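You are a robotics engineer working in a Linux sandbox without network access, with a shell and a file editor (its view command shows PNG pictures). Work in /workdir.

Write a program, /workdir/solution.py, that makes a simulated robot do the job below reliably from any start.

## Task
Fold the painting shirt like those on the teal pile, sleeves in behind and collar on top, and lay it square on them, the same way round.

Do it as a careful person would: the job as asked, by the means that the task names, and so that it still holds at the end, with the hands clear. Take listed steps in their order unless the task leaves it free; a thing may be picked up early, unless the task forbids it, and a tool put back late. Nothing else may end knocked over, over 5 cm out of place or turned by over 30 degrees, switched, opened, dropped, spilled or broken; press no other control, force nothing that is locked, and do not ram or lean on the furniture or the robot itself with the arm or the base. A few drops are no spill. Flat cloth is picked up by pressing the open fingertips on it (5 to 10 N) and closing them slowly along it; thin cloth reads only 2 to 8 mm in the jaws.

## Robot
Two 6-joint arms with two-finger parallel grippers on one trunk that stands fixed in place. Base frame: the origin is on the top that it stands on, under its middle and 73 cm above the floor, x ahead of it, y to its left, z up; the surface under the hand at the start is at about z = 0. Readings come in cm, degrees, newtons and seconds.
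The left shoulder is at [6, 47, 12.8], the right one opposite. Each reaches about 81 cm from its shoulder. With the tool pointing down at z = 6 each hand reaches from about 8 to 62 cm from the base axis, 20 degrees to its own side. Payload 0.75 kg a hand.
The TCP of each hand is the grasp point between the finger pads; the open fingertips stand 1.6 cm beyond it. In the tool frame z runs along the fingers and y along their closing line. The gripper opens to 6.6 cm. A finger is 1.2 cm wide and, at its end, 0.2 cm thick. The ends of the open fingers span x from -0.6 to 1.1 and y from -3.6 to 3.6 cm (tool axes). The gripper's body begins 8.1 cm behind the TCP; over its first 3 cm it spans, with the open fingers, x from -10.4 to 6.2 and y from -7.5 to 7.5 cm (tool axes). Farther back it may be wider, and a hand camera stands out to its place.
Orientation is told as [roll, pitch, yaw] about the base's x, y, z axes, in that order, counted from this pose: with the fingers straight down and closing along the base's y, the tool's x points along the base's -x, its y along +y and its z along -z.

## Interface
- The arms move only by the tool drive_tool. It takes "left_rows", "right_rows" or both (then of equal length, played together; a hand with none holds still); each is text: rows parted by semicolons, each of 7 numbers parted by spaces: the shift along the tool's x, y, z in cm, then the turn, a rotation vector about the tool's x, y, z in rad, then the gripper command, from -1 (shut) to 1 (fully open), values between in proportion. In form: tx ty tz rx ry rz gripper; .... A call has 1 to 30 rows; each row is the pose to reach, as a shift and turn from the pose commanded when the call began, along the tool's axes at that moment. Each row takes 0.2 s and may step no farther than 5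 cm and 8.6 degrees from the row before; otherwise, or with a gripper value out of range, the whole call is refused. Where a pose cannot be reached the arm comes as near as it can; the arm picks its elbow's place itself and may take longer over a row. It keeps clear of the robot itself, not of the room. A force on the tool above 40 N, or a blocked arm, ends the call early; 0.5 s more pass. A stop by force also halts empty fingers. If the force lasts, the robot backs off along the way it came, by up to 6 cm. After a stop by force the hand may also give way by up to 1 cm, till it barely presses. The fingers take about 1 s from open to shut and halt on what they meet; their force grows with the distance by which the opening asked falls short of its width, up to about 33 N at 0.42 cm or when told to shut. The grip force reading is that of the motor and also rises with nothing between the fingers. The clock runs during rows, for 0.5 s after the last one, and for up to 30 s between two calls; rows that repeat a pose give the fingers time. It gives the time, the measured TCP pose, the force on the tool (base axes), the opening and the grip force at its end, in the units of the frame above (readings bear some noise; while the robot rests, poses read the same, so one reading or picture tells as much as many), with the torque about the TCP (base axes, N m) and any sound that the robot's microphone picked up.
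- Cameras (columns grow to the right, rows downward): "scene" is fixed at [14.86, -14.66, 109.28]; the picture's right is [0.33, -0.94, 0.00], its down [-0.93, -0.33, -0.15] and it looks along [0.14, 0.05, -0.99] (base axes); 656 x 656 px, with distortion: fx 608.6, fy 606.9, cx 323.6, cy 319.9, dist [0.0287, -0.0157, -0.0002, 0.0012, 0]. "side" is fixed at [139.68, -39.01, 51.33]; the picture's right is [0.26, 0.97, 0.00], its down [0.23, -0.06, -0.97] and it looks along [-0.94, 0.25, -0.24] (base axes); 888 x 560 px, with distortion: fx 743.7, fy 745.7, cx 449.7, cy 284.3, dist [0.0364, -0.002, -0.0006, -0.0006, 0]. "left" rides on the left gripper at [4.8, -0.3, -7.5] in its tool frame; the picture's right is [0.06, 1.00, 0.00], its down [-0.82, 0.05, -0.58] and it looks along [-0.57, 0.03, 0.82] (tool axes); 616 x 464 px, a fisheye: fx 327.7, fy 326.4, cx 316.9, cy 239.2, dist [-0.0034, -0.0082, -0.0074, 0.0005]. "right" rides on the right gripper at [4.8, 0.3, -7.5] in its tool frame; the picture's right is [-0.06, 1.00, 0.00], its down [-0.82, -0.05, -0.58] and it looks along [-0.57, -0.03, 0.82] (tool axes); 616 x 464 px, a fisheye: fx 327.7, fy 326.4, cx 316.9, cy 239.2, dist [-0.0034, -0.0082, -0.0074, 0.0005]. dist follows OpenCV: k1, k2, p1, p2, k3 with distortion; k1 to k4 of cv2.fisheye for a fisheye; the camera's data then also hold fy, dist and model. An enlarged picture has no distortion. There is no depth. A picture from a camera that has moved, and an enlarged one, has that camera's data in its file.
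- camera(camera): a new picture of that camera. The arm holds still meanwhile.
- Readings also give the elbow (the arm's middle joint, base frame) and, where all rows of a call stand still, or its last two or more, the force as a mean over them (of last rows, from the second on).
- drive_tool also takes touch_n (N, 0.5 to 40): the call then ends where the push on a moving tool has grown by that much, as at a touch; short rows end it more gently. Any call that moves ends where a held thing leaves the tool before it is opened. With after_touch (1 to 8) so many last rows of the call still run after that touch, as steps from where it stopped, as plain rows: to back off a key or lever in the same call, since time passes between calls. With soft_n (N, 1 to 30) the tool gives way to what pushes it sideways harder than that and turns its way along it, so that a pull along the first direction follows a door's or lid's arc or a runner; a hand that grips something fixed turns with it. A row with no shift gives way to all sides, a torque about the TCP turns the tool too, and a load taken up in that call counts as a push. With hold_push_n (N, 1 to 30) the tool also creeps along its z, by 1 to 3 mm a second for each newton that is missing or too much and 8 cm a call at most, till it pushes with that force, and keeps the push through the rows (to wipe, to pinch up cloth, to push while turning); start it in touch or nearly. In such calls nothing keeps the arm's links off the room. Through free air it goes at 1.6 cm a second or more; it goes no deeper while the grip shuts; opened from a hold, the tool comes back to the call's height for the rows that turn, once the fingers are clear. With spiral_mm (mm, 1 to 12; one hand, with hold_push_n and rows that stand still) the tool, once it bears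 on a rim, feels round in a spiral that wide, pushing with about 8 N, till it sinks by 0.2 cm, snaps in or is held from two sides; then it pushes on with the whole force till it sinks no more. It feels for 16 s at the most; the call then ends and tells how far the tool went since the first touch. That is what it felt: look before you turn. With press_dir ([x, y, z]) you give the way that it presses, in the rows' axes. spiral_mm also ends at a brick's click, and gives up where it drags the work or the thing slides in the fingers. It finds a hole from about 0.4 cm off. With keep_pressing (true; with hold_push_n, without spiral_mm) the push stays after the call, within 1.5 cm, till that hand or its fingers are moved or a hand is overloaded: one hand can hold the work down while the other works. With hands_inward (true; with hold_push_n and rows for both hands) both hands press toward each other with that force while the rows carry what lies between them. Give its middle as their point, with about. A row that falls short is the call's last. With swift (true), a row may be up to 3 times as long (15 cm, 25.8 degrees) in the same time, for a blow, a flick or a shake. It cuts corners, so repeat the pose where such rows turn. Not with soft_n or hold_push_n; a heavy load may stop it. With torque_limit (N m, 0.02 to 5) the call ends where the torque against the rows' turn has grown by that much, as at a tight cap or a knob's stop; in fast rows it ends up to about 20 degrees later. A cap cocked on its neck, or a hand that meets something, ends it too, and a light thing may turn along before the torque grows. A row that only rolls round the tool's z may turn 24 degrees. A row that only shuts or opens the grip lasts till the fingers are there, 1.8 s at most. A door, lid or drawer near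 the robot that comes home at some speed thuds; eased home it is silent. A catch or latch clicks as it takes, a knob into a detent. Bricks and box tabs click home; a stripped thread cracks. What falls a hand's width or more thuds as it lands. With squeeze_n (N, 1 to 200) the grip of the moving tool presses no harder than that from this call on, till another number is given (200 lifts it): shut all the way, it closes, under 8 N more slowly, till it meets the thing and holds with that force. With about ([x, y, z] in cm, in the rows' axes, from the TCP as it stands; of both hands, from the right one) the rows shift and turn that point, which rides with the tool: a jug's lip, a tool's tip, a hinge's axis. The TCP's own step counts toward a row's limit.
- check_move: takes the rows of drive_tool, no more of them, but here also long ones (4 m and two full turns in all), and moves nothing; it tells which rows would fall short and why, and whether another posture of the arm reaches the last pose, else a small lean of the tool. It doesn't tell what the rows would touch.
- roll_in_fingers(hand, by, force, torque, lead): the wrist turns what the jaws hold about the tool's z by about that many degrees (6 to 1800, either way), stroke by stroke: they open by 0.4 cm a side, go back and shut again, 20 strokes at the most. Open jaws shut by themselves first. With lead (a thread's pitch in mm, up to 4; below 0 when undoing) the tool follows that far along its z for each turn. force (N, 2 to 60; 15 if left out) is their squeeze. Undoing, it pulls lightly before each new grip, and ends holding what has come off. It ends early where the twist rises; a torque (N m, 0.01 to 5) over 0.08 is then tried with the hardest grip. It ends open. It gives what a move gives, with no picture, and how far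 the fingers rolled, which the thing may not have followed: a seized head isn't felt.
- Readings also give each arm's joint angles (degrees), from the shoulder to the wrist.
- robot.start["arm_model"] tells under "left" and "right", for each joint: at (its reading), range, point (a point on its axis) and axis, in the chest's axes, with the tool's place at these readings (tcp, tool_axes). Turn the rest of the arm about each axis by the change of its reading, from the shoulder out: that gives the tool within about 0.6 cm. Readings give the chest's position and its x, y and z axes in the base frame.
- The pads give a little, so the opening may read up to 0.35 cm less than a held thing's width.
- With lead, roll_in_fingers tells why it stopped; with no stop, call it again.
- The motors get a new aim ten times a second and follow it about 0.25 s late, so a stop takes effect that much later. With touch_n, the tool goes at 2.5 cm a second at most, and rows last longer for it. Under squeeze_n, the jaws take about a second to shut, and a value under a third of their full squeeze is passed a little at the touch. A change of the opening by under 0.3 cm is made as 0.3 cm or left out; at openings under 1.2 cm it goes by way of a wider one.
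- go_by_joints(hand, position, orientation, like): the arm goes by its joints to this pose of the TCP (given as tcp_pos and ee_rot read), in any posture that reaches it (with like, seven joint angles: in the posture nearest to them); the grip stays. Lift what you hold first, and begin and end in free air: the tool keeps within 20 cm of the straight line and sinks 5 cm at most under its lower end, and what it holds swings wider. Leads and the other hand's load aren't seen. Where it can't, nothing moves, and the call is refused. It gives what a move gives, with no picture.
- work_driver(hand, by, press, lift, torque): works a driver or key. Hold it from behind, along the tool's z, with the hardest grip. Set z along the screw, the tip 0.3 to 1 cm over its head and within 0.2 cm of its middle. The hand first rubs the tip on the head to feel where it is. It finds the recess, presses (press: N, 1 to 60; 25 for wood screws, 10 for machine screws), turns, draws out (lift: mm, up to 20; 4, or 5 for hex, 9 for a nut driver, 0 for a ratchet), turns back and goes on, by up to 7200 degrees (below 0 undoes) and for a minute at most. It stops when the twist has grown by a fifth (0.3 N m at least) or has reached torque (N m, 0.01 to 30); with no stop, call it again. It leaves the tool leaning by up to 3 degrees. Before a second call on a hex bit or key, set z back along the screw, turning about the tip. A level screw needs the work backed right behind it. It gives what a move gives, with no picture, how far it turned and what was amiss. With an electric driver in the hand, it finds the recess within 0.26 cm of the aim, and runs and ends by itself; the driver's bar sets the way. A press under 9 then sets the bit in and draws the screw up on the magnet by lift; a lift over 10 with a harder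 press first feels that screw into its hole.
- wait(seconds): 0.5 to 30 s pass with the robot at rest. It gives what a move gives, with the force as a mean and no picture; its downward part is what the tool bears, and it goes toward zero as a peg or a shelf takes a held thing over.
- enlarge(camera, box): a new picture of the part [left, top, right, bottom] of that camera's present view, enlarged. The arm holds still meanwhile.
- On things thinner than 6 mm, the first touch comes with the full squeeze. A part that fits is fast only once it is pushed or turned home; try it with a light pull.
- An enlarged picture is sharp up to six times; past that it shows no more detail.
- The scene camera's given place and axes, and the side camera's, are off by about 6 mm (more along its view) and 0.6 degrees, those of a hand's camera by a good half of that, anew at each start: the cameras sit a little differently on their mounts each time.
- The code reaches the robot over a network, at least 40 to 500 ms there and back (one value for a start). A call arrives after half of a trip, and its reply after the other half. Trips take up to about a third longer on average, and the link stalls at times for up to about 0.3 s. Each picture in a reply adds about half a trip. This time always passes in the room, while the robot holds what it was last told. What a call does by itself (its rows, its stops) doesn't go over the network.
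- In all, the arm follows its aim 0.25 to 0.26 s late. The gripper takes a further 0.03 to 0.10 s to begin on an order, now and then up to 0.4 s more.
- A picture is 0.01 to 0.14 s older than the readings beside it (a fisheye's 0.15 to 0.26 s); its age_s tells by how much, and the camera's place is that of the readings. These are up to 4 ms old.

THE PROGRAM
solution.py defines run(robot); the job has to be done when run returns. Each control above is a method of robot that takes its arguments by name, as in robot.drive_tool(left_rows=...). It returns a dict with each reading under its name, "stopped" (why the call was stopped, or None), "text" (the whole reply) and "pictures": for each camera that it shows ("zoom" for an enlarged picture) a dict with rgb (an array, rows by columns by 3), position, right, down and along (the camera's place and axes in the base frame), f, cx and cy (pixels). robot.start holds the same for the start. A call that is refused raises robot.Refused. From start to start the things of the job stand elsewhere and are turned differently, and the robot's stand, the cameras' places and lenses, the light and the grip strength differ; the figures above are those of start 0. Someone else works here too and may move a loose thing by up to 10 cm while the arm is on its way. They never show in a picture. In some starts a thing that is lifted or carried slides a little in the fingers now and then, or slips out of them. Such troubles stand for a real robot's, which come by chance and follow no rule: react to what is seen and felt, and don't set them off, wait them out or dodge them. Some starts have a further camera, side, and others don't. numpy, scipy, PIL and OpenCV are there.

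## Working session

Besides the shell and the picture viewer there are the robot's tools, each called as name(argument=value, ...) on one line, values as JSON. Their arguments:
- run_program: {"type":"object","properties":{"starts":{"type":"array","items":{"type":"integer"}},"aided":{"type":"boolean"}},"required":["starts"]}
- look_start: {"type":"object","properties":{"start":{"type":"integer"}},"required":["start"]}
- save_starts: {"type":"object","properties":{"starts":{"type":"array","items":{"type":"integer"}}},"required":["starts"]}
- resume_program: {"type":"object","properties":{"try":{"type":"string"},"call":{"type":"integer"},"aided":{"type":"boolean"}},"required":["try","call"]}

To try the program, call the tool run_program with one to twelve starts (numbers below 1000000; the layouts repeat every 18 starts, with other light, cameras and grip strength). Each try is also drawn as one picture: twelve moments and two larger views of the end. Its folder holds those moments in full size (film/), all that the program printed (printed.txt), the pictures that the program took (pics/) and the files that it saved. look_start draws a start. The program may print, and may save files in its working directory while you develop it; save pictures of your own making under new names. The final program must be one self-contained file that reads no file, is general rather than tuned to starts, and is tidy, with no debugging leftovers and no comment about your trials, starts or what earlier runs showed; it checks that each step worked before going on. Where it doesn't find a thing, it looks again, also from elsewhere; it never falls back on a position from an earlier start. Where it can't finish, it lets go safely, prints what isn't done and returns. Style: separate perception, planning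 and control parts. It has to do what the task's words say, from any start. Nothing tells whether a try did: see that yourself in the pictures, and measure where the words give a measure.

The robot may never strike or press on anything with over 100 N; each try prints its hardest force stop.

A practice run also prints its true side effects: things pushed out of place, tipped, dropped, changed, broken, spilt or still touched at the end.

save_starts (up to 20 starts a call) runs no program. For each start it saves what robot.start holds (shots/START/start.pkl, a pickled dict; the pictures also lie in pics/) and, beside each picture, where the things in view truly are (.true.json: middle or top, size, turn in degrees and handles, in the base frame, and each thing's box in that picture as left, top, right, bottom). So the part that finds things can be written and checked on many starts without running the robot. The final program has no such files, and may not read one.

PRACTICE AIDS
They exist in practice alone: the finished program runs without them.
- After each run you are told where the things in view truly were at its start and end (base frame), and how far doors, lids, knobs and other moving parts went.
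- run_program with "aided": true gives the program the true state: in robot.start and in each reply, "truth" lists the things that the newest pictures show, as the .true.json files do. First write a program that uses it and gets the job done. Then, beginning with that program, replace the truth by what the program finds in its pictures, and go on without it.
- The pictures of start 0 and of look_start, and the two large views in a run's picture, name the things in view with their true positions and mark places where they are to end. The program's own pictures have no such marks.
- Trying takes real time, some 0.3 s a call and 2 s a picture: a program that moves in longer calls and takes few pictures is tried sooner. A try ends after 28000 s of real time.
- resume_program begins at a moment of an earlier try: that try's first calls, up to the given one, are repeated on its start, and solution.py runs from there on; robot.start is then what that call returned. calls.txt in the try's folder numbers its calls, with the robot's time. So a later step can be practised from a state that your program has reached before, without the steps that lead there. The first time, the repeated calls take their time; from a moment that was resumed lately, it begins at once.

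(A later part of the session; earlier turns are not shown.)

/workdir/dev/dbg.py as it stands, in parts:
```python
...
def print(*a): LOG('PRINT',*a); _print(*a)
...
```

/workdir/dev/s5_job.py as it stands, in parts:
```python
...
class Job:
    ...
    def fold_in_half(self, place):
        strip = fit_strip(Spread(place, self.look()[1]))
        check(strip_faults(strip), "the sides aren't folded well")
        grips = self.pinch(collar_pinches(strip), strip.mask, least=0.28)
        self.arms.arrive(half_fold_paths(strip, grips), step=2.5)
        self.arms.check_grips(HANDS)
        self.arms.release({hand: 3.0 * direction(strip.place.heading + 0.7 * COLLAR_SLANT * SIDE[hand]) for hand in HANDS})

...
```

```bash
cd /workdir && grep -B6 "hand on the other arm" runs/052_start1/log.txt | head -9 | cut -c1-200; echo; grep -B8 "passed its limit" runs/052_start9/log.txt | head -10 | cut -c1-200; echo; grep -h -B3 "passed its limit\|GO stopped" runs/052_start{5,6,8}/log.txt | cut -c1-220 | head -40; grep -B12 "the way is out of reach" runs/052_start5/log.txt | head -16 | cut -c1-260
```

```text
    drive #74 t140.2 n4 8.0 l tip[15.6,27.4,0.6] err[-0.1,0.1,-0.4] F[-6.0,9.0,17.0] o0.30 
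  pinched l[15.8,27.3,0.5] want[15.9,27.5] lean[-10.0,-6.0] o0.30
    drive #75 t141.8 n5 8.0 r tip[10.7,9.2,1.7] err[0.2,0.3,0.6] F[-2.0,-9.0,12.0] o4.56 
    drive #76 t143.2 n4 8.0 r tip[12.1,9.5,1.4] err[-0.6,0.3,0.4] F[-5.0,-7.0,10.0] o0.33 
  pinched r[13.0,9.5,1.6] want[13.0,9.1] lean[-18.0,48.0] o0.33
    drive #77 t147.7 n19  l tip[44.1,15.3,45.5] err[0.1,-0.0,-0.5] F[2.0,-2.0,-5.0] o0.30 r tip[44.0,-6.7,44.3] err[0.0,0.2,-1.7] F[8.0,10.0,10.0] o0.30 
    drive #78 t152.5 n30  l tip[38.1,18.1,21.3] err[15.3,4.6,15.1] F[-2.0,2.0,-0.0] o0.30 r tip[37.2,-8.6,19.9] err[17.2,-3.6,13.8] F[0.0,-0.0,1.0] o0.30 stopped in row 21 (left hand): the force on th
PRINT Spreading anew: stopped in row 21 (left hand): the force on the tool passed its limit at 42 N (the readings are from after the stop) (hand on the other arm); the commanded pose is now the measur

  shift [-1.25,-0.75]
    drive #20 t40.7 n2  l tip[34.6,15.5,2.9] err[-0.1,0.1,-0.1] F[0.0,-0.0,3.0] o5.02 
    drive #21 t41.8 n2  l tip[34.6,15.5,0.9] err[-0.2,0.2,-0.1] F[1.0,-2.0,4.0] o5.02 
    drive #22 t43.6 n5 8.0 l tip[34.7,15.3,0.2] err[-0.2,0.1,-0.8] F[0.0,-0.0,18.0] o5.09 
    drive #23 t45.1 n4 8.0 l tip[33.6,17.2,0.3] err[-0.0,-0.2,-0.7] F[7.0,-8.0,10.0] o0.46 
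  pinched l[33.4,17.5,0.2] want[33.5,17.6] lean[0.0,0.0] o0.46
    drive #24 t50.4 n23  l tip[28.0,-18.8,1.7] err[0.0,0.2,0.2] F[-4.0,14.0,1.0] o0.23 
    drive #25 t52.0 n2  l tip[28.0,-18.9,1.6] err[0.0,0.1,0.2] F[-6.0,16.0,0.0] o4.03 
    drive #26 t53.1 n6  l tip[28.1,-19.3,1.5] err[0.2,0.5,-9.8] F[1.0,0.0,0.0] o4.03 stopped in row 3 (left hand): the force on the tool passed its limit at 40 N (the readings are from after the stop)
PRINT Spreading anew: stopped in row 3 (left hand): the force on the tool passed its limit at 40 N (the readings are from after the stop); the commanded pose is now the measured one

== brush #608 t936 real 2587
    drive #611 t944.4 n5  l tip[15.9,15.5,1.8] err[-0.1,0.1,0.0] F[1.0,-1.0,3.0] o5.05 r tip[13.0,4.5,1.6] err[-0.1,-0.2,-0.2] F[0.0,1.0,3.0] o5.02 
    drive #612 t946.4 n6 4.0 l tip[15.9,15.4,1.3] err[-0.1,0.0,-0.5] F[1.0,3.0,8.0] o5.05 r tip[13.0,4.7,1.2] err[-0.1,-0.1,-0.6] F[-1.0,-8.0,8.0] o4.98 
    drive #613 t949.8 n16 4.0 l tip[19.1,22.9,1.3] err[-1.3,-7.7,-0.6] F[-0.0,4.0,5.0] o5.05 r tip[10.3,-3.3,1.4] err[1.6,7.3,-0.4] F[-2.0,-6.0,2.0] o5.02 stopped in row 13 (left hand): the force on the tool passed its l
--
== brush #178 t323 real 1521
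    drive #181 t329.9 n5  l tip[17.6,-2.7,1.6] err[-0.2,0.2,-0.2] F[0.0,-1.0,3.0] o5.03 r tip[17.7,-13.9,1.7] err[-0.1,0.0,-0.1] F[2.0,1.0,2.0] o4.95 
    drive #182 t331.9 n6 4.0 l tip[17.6,-2.9,0.9] err[-0.1,0.0,-0.9] F[-2.0,9.0,7.0] o5.03 r tip[17.6,-13.8,1.0] err[-0.3,0.2,-0.8] F[-1.0,-1.0,2.0] o4.95 
    drive #183 t336.2 n16 4.0 l tip[18.0,8.4,0.8] err[0.3,-4.6,-1.1] F[-2.0,1.0,1.0] o5.03 r tip[18.4,-26.5,1.0] err[0.3,3.3,-0.8] F[-1.0,-1.0,5.0] o4.95 stopped in row 16 (right hand): the force on the tool passed its l
--
== brush #303 t543 real 2277
    drive #306 t549.9 n5  l tip[17.2,7.6,1.7] err[-0.2,0.2,-0.1] F[1.0,-1.0,3.0] o5.03 r tip[17.5,-3.7,1.6] err[-0.1,-0.1,-0.2] F[2.0,2.0,3.0] o5.03 
    drive #307 t551.8 n6 4.0 l tip[17.2,7.4,1.1] err[-0.2,0.0,-0.7] F[-1.0,6.0,7.0] o4.99 r tip[17.4,-3.5,0.6] err[-0.1,0.1,-1.2] F[-2.0,-8.0,8.0] o5.03 
    drive #308 t554.6 n16 4.0 l tip[17.1,13.6,0.5] err[-0.0,-9.8,-1.3] F[0.0,1.0,2.0] o5.03 r tip[17.9,-9.5,0.9] err[-0.0,10.0,-1.0] F[-2.0,-6.0,3.0] o5.03 stopped in row 11 (left hand): the force on the tool passed its 
--
== brush #127 t223 real 1220
    drive #130 t229.5 n5  l tip[17.1,8.5,1.7] err[-0.1,0.2,-0.1] F[1.0,-1.0,4.0] o4.99 r tip[17.4,-2.8,1.7] err[0.1,-0.2,-0.1] F[1.0,1.0,4.0] o4.97 
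    drive #131 t231.3 n6 4.0 l tip[17.2,8.4,0.9] err[-0.1,0.0,-0.9] F[0.0,4.0,7.0] o4.99 r tip[17.4,-2.7,1.4] err[0.1,-0.0,-0.4] F[-0.0,-4.0,8.0] o4.97 
    drive #132 t235.3 n16 4.0 l tip[18.1,19.6,0.9] err[1.0,-4.6,-1.0] F[-2.0,5.0,3.0] o4.99 r tip[17.4,-13.5,0.5] err[-0.1,5.0,-1.3] F[-2.0,-5.0,1.0] o4.97 stopped in row 16 (left hand): the force on the tool passed its 
--
== brush #173 t311 real 1686
    drive #176 t317.9 n5  l tip[15.9,3.7,1.5] err[-0.0,0.1,-0.3] F[-0.0,-2.0,3.0] o5.02 r tip[16.5,-7.4,1.7] err[-0.0,0.0,-0.1] F[0.0,0.0,5.0] o4.99 
    drive #177 t319.7 n6 4.0 l tip[16.0,3.6,0.8] err[0.0,0.0,-1.0] F[-2.0,6.0,9.0] o5.02 r tip[16.5,-7.2,1.2] err[0.0,0.2,-0.6] F[-1.0,-4.0,8.0] o4.97 
    drive #178 t323.9 n16 4.0 l tip[16.0,14.7,0.8] err[0.9,-4.7,-1.1] F[-1.0,2.0,1.0] o5.02 r tip[18.0,-18.5,0.6] err[0.5,4.8,-1.2] F[-1.0,-3.0,4.0] o4.97 stopped in row 16 (right hand): the force on the tool passed its 
--
== brush #262 t462 real 2243
    drive #265 t468.9 n5  l tip[16.4,8.1,1.7] err[-0.1,0.3,-0.1] F[1.0,-1.0,4.0] o5.02 r tip[17.0,-3.3,1.7] err[-0.0,-0.1,-0.1] F[-0.0,1.0,4.0] o5.04 
    drive #266 t470.7 n6 4.0 l tip[16.5,7.9,0.8] err[0.0,0.1,-1.0] F[-1.0,6.0,7.0] o5.02 r tip[17.0,-3.2,1.3] err[0.0,0.0,-0.5] F[-1.0,-5.0,9.0] o5.02 
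    drive #267 t474.2 n16 4.0 l tip[16.6,16.9,0.6] err[0.8,-6.8,-1.3] F[-1.0,11.0,7.0] o5.02 r tip[18.2,-13.1,1.0] err[0.5,5.9,-0.9] F[-2.0,-6.0,2.0] o5.04 stopped in row 15 (left hand): the force on the tool passed its 
    drive #101 t200.6 n4  l tip[7.9,0.1,4.4] err[0.0,0.1,-0.1] F[1.0,-1.0,3.0] o6.61 r tip[13.1,-22.2,4.5] err[-0.0,-0.3,-0.0] F[-0.0,0.0,5.0] o6.61 
  shift [-1.25,-2.25]
  shift [0.25,-0.5]
    drive #104 t202.6 n2  l tip[9.0,1.9,3.8] err[1.0,1.9,0.9] F[-2.0,9.0,0.0] o4.60 r tip[12.9,-21.9,3.7] err[-0.2,0.0,0.7] F[1.0,1.0,4.0] o4.60  left hand out of reach, approached as far as the arm can: row 1 (row 1: the arm would meet the robot's body; short
    drive #105 t203.6 n1  l tip[8.6,1.0,3.7] err[0.6,1.0,0.7] F[-2.0,10.0,1.0] o4.60 r tip[13.0,-22.1,3.0] err[-0.1,-0.2,-0.0] F[-0.0,1.0,4.0] o4.60  left hand out of reach, approached as far as the arm can: row 1 (row 1: the arm would meet the robot's body; s
    drive #106 t204.6 n3  l tip[8.6,0.9,3.6] err[1.2,1.6,2.7] F[-2.0,9.0,1.0] o4.60 r tip[13.1,-22.0,2.3] err[-0.1,-0.3,1.3] F[-0.0,2.0,4.0] o4.60  left hand out of reach, approached as far as the arm can: row 1 (row 1: the arm would meet the robot's body; sho
    drive #107 t205.6 n2  l tip[8.6,0.9,3.6] err[1.2,1.6,2.7] F[-2.0,7.0,0.0] o4.60 r tip[13.2,-21.9,1.6] err[-0.1,-0.2,0.6] F[1.0,1.0,5.0] o4.60  left hand out of reach, approached as far as the arm can: row 1 (row 1: the arm would meet the robot's body; shor
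    drive #108 t206.6 n2  l tip[8.6,0.9,3.7] err[1.2,1.5,2.8] F[-2.0,7.0,1.0] o4.60 r tip[13.2,-21.9,1.2] err[-0.0,-0.2,0.2] F[0.0,1.0,5.0] o4.60  left hand out of reach, approached as far as the arm can: row 1 (row 1: the arm would meet the robot's body; shor
    drive #109 t207.6 n2  l tip[8.6,0.9,3.7] err[1.2,1.5,2.8] F[-1.0,6.0,1.0] o4.60 r tip[13.2,-21.9,1.1] err[-0.0,-0.2,0.1] F[1.0,2.0,5.0] o4.60  left hand out of reach, approached as far as the arm can: row 1 (row 1: the arm would meet the robot's body; shor
    drive #110 t208.6 n2  l tip[8.6,0.9,3.7] err[1.2,1.5,2.8] F[-1.0,6.0,-0.0] o4.60 r tip[13.2,-21.9,0.9] err[-0.0,-0.2,-0.1] F[1.0,-1.0,5.0] o4.60  left hand out of reach, approached as far as the arm can: row 1 (row 1: the arm would meet the robot's body; s
    drive #111 t209.7 n2  l tip[8.6,0.8,3.7] err[1.2,1.5,2.8] F[-1.0,6.0,1.0] o4.60 r tip[13.2,-21.9,0.9] err[-0.0,-0.2,-0.1] F[1.0,-0.0,4.0] o4.60  left hand out of reach, approached as far as the arm can: row 1 (row 1: the arm would meet the robot's body; sh
    drive #112 t210.7 n2  l tip[8.5,0.8,3.7] err[1.1,1.5,2.8] F[-1.0,5.0,2.0] o4.60 r tip[13.2,-21.9,0.8] err[-0.0,-0.2,-0.2] F[0.0,0.0,4.0] o4.60  left hand out of reach, approached as far as the arm can: row 1 (row 1: the arm would meet the robot's body; sho
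PRINT Spreading anew: the way is out of reach
--
    drive #120 t226.4 n4  l tip[7.8,0.0,4.2] err[0.0,0.0,-0.3] F[0.0,-3.0,3.0] o6.61 r tip[13.0,-21.8,4.5] err[0.0,-0.1,-0.0] F[-0.0,0.0,4.0] o6.61 
  shift [-1.0,-2.25]
```

```bash
cd /workdir && awk '/== return_pile/{p=1} p' runs/052_start2/log.txt | grep -v "^look\|wrist" | cut -c1-150 | grep -v " n[1-4] " ; grep -A9 "pinched l\[10.3,8.9" runs/052_start1/log.txt | cut -c1-200;  grep -B3 "pinched l\[10.3,8.9" runs/052_start1/log.txt | cut -c1-200; grep -B4 "Pushing anew" runs/052_start4/log.txt | cut -c1-160
```

```text
== return_pile #214 t375 real 1935
box [41.9,-1.4,26.5] [22.8,19.8] out 1.2 ['[40.8,0.5,26.0]', '[42.2,0.9,26.0]']
pushes r20 w90 s0 l23 t-28 c1.5 ->[36.9,20.8,-1.1] | l12 w90 s17 l21 t-5 c-2.7 ->[31.7,41.4,-5.7]
    drive #217 t383.5 n5  r tip[46.5,-14.2,1.7] err[0.0,-0.2,-0.1] F[2.0,0.0,3.0] o6.59 
    drive #218 t386.0 n9 3.0 r tip[46.4,-14.2,0.5] err[0.0,-0.3,-1.3] F[2.0,-0.0,9.0] o6.59 
  table right 0.53 [46.7,-14.0,11.3] [-9.0,18.0]
    drive #221 t389.8 n5  r tip[46.4,-14.2,1.0] err[0.0,-0.2,-0.1] F[2.0,0.0,2.0] o6.59 
    drive #222 t396.4 n30  r tip[35.0,7.8,1.0] err[-0.1,0.2,0.0] F[8.0,15.0,-2.0] o6.59 
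box [38.6,18.1,-2.1] [23.0,18.0] out 1.1 ['[37.8,20.0,-6.0]', '[39.5,19.7,-7.0]']
pushes r28 w90 s0 l3 t-4 c1.5 ->[38.8,21.1,-5.7] | l20 w90 s0 l19 t0 c-0.0 ->[40.7,40.0,-5.7] | l12 w-180 s0 l10 t-5 c0.5 ->[30.5,41.4,-10.7]
    drive #227 t418.5 n5  r tip[36.7,4.7,1.5] err[0.1,-0.3,-0.3] F[2.0,0.0,3.0] o6.59 
    drive #228 t420.9 n9 3.0 r tip[36.7,4.7,0.7] err[0.1,-0.2,-1.1] F[-3.0,-4.0,4.0] o6.59 
  table right 0.7 [36.7,5.0,11.7] [1.0,28.0]
    drive #231 t424.7 n5  r tip[36.7,4.7,0.9] err[0.1,-0.3,-0.3] F[1.0,1.0,4.0] o6.59 
    drive #232 t427.8 n12  r tip[35.8,8.1,1.2] err[-0.2,0.0,0.1] F[8.0,13.0,-2.0] o6.59 
box [38.6,18.7,-5.7] [22.9,18.1] out 1.0 ['[37.9,20.9,-9.0]', '[39.6,20.2,-11.0]']
pushes l12 w90 s0 l21 t0 c-0.0 ->[40.7,39.6,-5.7] | l12 w-180 s-1 l10 t-5 c1.0 ->[30.5,41.4,-10.7]
    drive #237 t436.2 n5  l tip[37.1,5.7,1.7] err[-0.2,0.1,-0.1] F[1.0,-3.0,3.0] o6.59 
    drive #238 t438.6 n9 3.0 l tip[37.1,5.7,0.1] err[-0.2,0.1,-1.7] F[-6.0,10.0,7.0] o6.57 
  table left 0.15 [37.1,5.8,10.4] [1.0,12.0]
    drive #241 t442.4 n5  l tip[37.1,5.6,0.6] err[-0.2,0.1,-0.1] F[2.0,-2.0,3.0] o6.59 
    drive #242 t447.9 n24  l tip[39.6,26.6,0.6] err[0.2,0.1,-0.0] F[-6.0,6.0,0.0] o6.59 
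box [39.8,37.3,-2.7] [23.1,18.0] out 0.4 ['[39.2,39.0,-5.0]', '[41.0,38.9,-7.0]']
pushes l12 w-180 s-10 l10 t-8 c3.2 ->[30.5,40.2,-10.7]
    drive #247 t455.6 n5  l tip[54.8,33.4,1.8] err[-0.1,0.1,0.0] F[2.0,-1.0,3.0] o6.59 
    drive #248 t458.1 n9 3.0 l tip[54.8,33.5,-0.4] err[-0.1,0.2,-2.2] F[1.0,-0.0,4.0] o6.59 
  table left None [54.8,33.5,10.3] [-12.0,1.0]
    drive #251 t461.9 n5  l tip[54.8,33.3,1.0] err[-0.1,-0.0,-0.1] F[3.0,-1.0,4.0] o6.59 
    drive #252 t466.1 n18  l tip[44.8,34.0,1.9] err[-0.1,-0.1,0.8] F[-15.0,4.0,14.0] o6.59 
box [32.4,37.6,-1.7] [25.7,18.3] out 0.6 ['[35.2,39.2,-5.0]', '[32.6,39.6,-6.0]']
pushes l20 w90 s13 l4 t-4 c-0.9 ->[31.7,41.4,-5.7]
    drive #257 t473.9 n5  l tip[32.7,24.5,1.8] err[-0.2,0.1,0.0] F[1.0,-0.0,4.0] o6.59 
    drive #258 t476.3 n9 3.0 l tip[32.6,24.5,0.6] err[-0.2,0.2,-1.2] F[2.0,-1.0,3.0] o6.59 
  table left 0.57 [32.9,24.3,11.1] [1.0,20.0]
    drive #261 t480.1 n5  l tip[32.7,24.4,1.1] err[-0.1,0.1,0.1] F[2.0,-0.0,3.0] o6.59 
    drive #262 t483.1 n12  l tip[31.5,28.1,1.1] err[0.3,0.0,0.0] F[-4.0,5.0,-1.0] o6.59 
box [32.4,39.2,0.3] [25.8,18.2] out 0.4 ['[35.1,40.7,-3.0]', '[32.6,41.2,-4.0]']
final REL mid[-2.2,-1.2] hem[[-11.4,-4.0],[-12.2,-0.4]] cuffs[[-3.9,-3.0],[-1.7,-2.4]] neck[-12.5,-1.9] top8.1
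END #270 real 2248
  pinched l[10.3,8.9,1.3] want[10.4,9.6] lean[-15.0,-21.0] o0.00
    drive #219 t395.4 n2  l tip[9.2,9.9,1.4] err[0.1,-0.4,-0.3] F[3.0,-7.0,2.0] o2.97 
    drive #220 t396.9 n5 8.0 r tip[9.1,-5.8,0.7] err[0.1,0.0,-0.3] F[0.0,-0.0,12.0] o5.16 
    drive #221 t398.3 n4 8.0 r tip[10.9,-4.4,0.8] err[-0.2,-0.2,-0.2] F[-5.0,-9.0,12.0] o0.48 
  pinched r[11.2,-4.2,0.7] want[11.1,-4.4] lean[-16.0,21.0] o0.48
    drive #222 t399.3 n2  l tip[8.2,11.3,2.0] err[-0.0,0.1,-1.0] F[1.0,-8.0,-4.0] o5.19 
    drive #223 t400.5 n2  l tip[8.2,11.0,1.3] err[0.1,0.1,0.2] F[2.0,4.0,8.0] o5.25 stopped in row 2 (left hand): the force on the tool passed its limit at 47 N (the readings are from after the stop);
PRINT Folding anew: stopped in row 2 (left hand): the force on the tool passed its limit at 47 N (the readings are from after the stop); the commanded pose is now the measured one
== let_go #223 t400 real 2146
    drive #224 t402.2 n2  l tip[8.2,10.9,1.3] err[0.0,-0.1,0.1] F[1.0,-3.0,4.0] o4.02 r tip[10.8,-4.3,0.9] err[-0.3,-0.1,0.0] F[-1.0,-1.0,2.0] o3.96 
    drive #216 t391.5 n2  l tip[8.1,10.6,1.4] err[-0.1,-0.4,0.4] F[-2.0,8.0,6.0] o5.19 r tip[9.1,-6.0,0.9] err[0.0,-0.2,-0.1] F[0.0,1.0,5.0] o5.19 
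    drive #217 t393.1 n5 8.0 l tip[8.1,10.4,1.4] err[-0.1,-0.5,0.4] F[-1.0,6.0,11.0] o5.19 
    drive #218 t394.4 n4 8.0 l tip[9.9,8.8,1.4] err[-0.4,-0.7,0.4] F[-5.0,8.0,13.0] o0.00 
  pinched l[10.3,8.9,1.3] want[10.4,9.6] lean[-15.0,-21.0] o0.00
    drive #225 t368.2 n3  l tip[31.2,51.3,11.7] err[0.2,0.3,-0.4] F[0.0,0.0,-4.0] o6.59 
  table left 0.98 [31.2,51.3,11.7] [-0.0,-20.0]
    drive #227 t370.6 n5  l tip[30.9,51.1,1.5] err[-0.1,0.0,-0.0] F[1.0,1.0,4.0] o6.59 
    drive #228 t375.4 n24  l tip[29.0,32.7,1.9] err[1.0,-1.2,0.4] F[1.0,-2.0,-1.0] o6.59 stopped in row 22 (left hand): the force on the tool passed its limit a
PRINT Pushing anew: stopped in row 22 (left hand): the force on the tool passed its limit at 40 N (the readings are from after the stop); the commanded pose is 
```

```bash
cd /workdir && B=5,56,-34,32 C=6 S=0.56 python3 dev/b.py 052 draw_apart 0; cat dev/clear.py
```

```text
import numpy as np
def caps(hand,p,SH):
    A=p.axes; T=p.position; L=lambda x,y,z:T+A@np.array([x,y,z],float)
    W=L(0,0,-20); d=W-SH[hand]; n=np.linalg.norm(d); u=d/n
    up=np.array([0,0,1.])-u*u[2]; up/=np.linalg.norm(up); E=SH[hand]+d/2+up*np.sqrt(max(30.3**2-n*n/4,0))
    return [(L(0,-5.5,-9.6),L(0,5.5,-9.6),2.4),(L(-8.2,0,-9.6),L(4.2,0,-8.5),2.3),(L(0,0,-9.6),W,3.2),(W,E,3.2),(E,SH[hand],4),(L(0,0,1),L(0,0,-8),1.5)]
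def seg(a,b,c,d):
    s=np.linspace(0,1,15)[:,None]; P=a+s*(b-a); Q=c+s*(d-c); return np.linalg.norm(P[:,None]-Q[None],axis=-1).min()
def gap(pl,pr,SH): return min(seg(a,b,c,d)-r-q for a,b,r in caps('left',pl,SH) for c,d,q in caps('right',pr,SH))
def mast(hand,p,SH): return min(seg(a,b,np.zeros(3),np.array([7,-7,50.]))-r-2 for a,b,r in caps(hand,p,SH))
def floor(hand,p,SH): return min(min(a[2],b[2])-r for a,b,r in caps(hand,p,SH)[:4])
```

View /workdir/dev/m1.png

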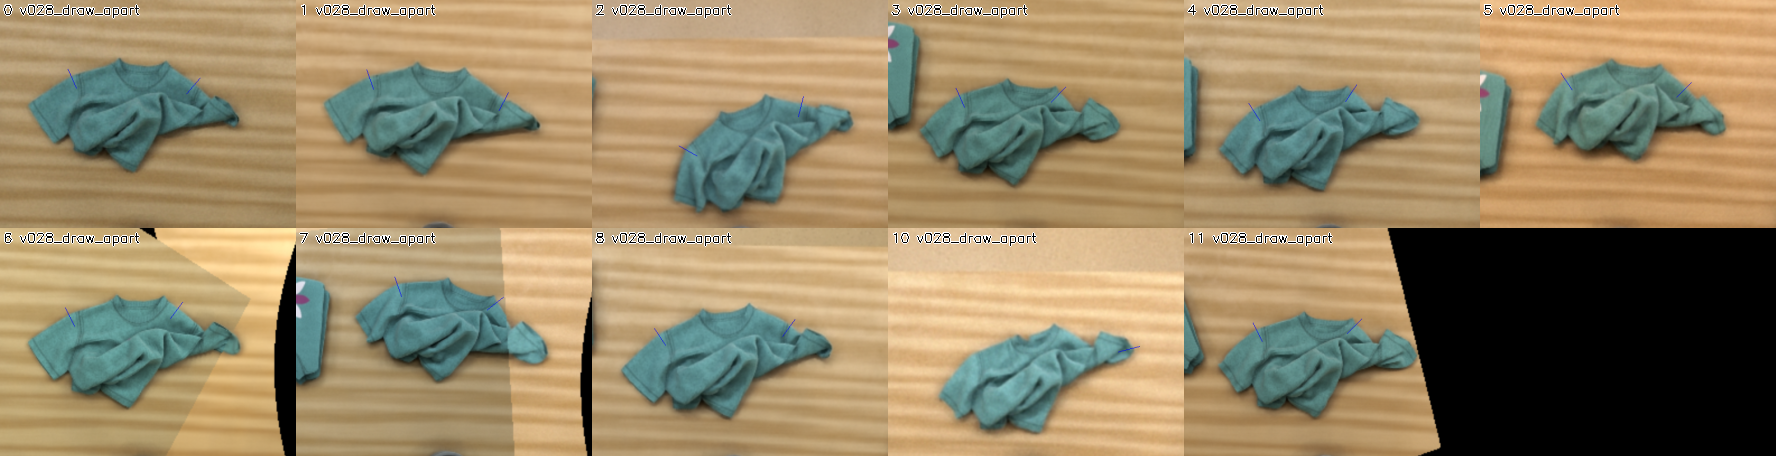

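```bash
cd /workdir && grep -A8 "^STRIP" runs/052_start1/log.txt | cut -c1-160| head -9; python3 - <<'E'
import cv2,glob,numpy as np
ims=[]
for s in (1,4,3,9,2):
    fs=sorted(glob.glob(f'/workdir/runs/052_start{s}/w*fold_in_half.png'))[:2]
    ims.append(np.vstack([cv2.resize(cv2.imread(f),(300,300)) for f in fs]))
p=sorted(glob.glob('/workdir/runs/052_start1/pics/*_left.png')); print([q[-16:] for q in p])
cv2.imwrite('/workdir/dev/m1.png',np.hstack(ims))
E
sed -n 212,226p runs/052_start1/calls.txt | cut -c1-260
```

```text
STRIP [6.1,2.4,1.2] width 0.86 bulge 0.33 dent 0.30 length 0.23 [9.1,9.0,8.4,8.5,8.4,8.3,8.1] [9.1,9.0,8.6,8.5,8.6,8.2,7.3]
    drive #212 t389.2 n4  l tip[8.3,11.4,4.4] err[0.1,0.3,-0.1] F[0.0,-1.0,4.0] o6.60 r tip[9.0,-6.2,4.5] err[0.0,-0.2,0.0] F[0.0,2.0,4.0] o6.60 
  shift [-1.25,-0.25]
  shift [-0.75,-0.75]
    drive #215 t390.5 n2  l tip[8.4,11.2,2.9] err[0.1,0.2,-0.1] F[2.0,-0.0,4.0] o5.19 r tip[8.9,-6.1,2.9] err[-0.1,-0.2,-0.1] F[1.0,0.0,4.0] o5.19 
    drive #216 t391.5 n2  l tip[8.1,10.6,1.4] err[-0.1,-0.4,0.4] F[-2.0,8.0,6.0] o5.19 r tip[9.1,-6.0,0.9] err[0.0,-0.2,-0.1] F[0.0,1.0,5.0] o5.19 
    drive #217 t393.1 n5 8.0 l tip[8.1,10.4,1.4] err[-0.1,-0.5,0.4] F[-1.0,6.0,11.0] o5.19 
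    drive #218 t394.4 n4 8.0 l tip[9.9,8.8,1.4] err[-0.4,-0.7,0.4] F[-5.0,8.0,13.0] o0.00 
  pinched l[10.3,8.9,1.3] want[10.4,9.6] lean[-15.0,-21.0] o0.00
['ics/000_left.png', 'ics/023_left.png', 'ics/040_left.png', 'ics/086_left.png', 'ics/109_left.png', 'ics/141_left.png', 'ics/162_left.png', 'ics/193_left.png', 'ics/223_left.png', 'ics/242_left.png', 'ics/261_left.png', 'ics/284_left.png', 'ics/307_left.png', 'ics/330_left.png']
212 389.2 s drive_tool
213 389.3 s camera
214 389.4 s camera
215 390.5 s drive_tool
216 391.5 s drive_tool
217 393.1 s drive_tool
218 394.4 s drive_tool
219 395.4 s drive_tool
220 396.9 s drive_tool
221 398.3 s drive_tool
222 399.3 s drive_tool
223 400.5 s drive_tool
224 402.2 s drive_tool
225 403.7 s drive_tool
226 405.9 s go_by_joints
```

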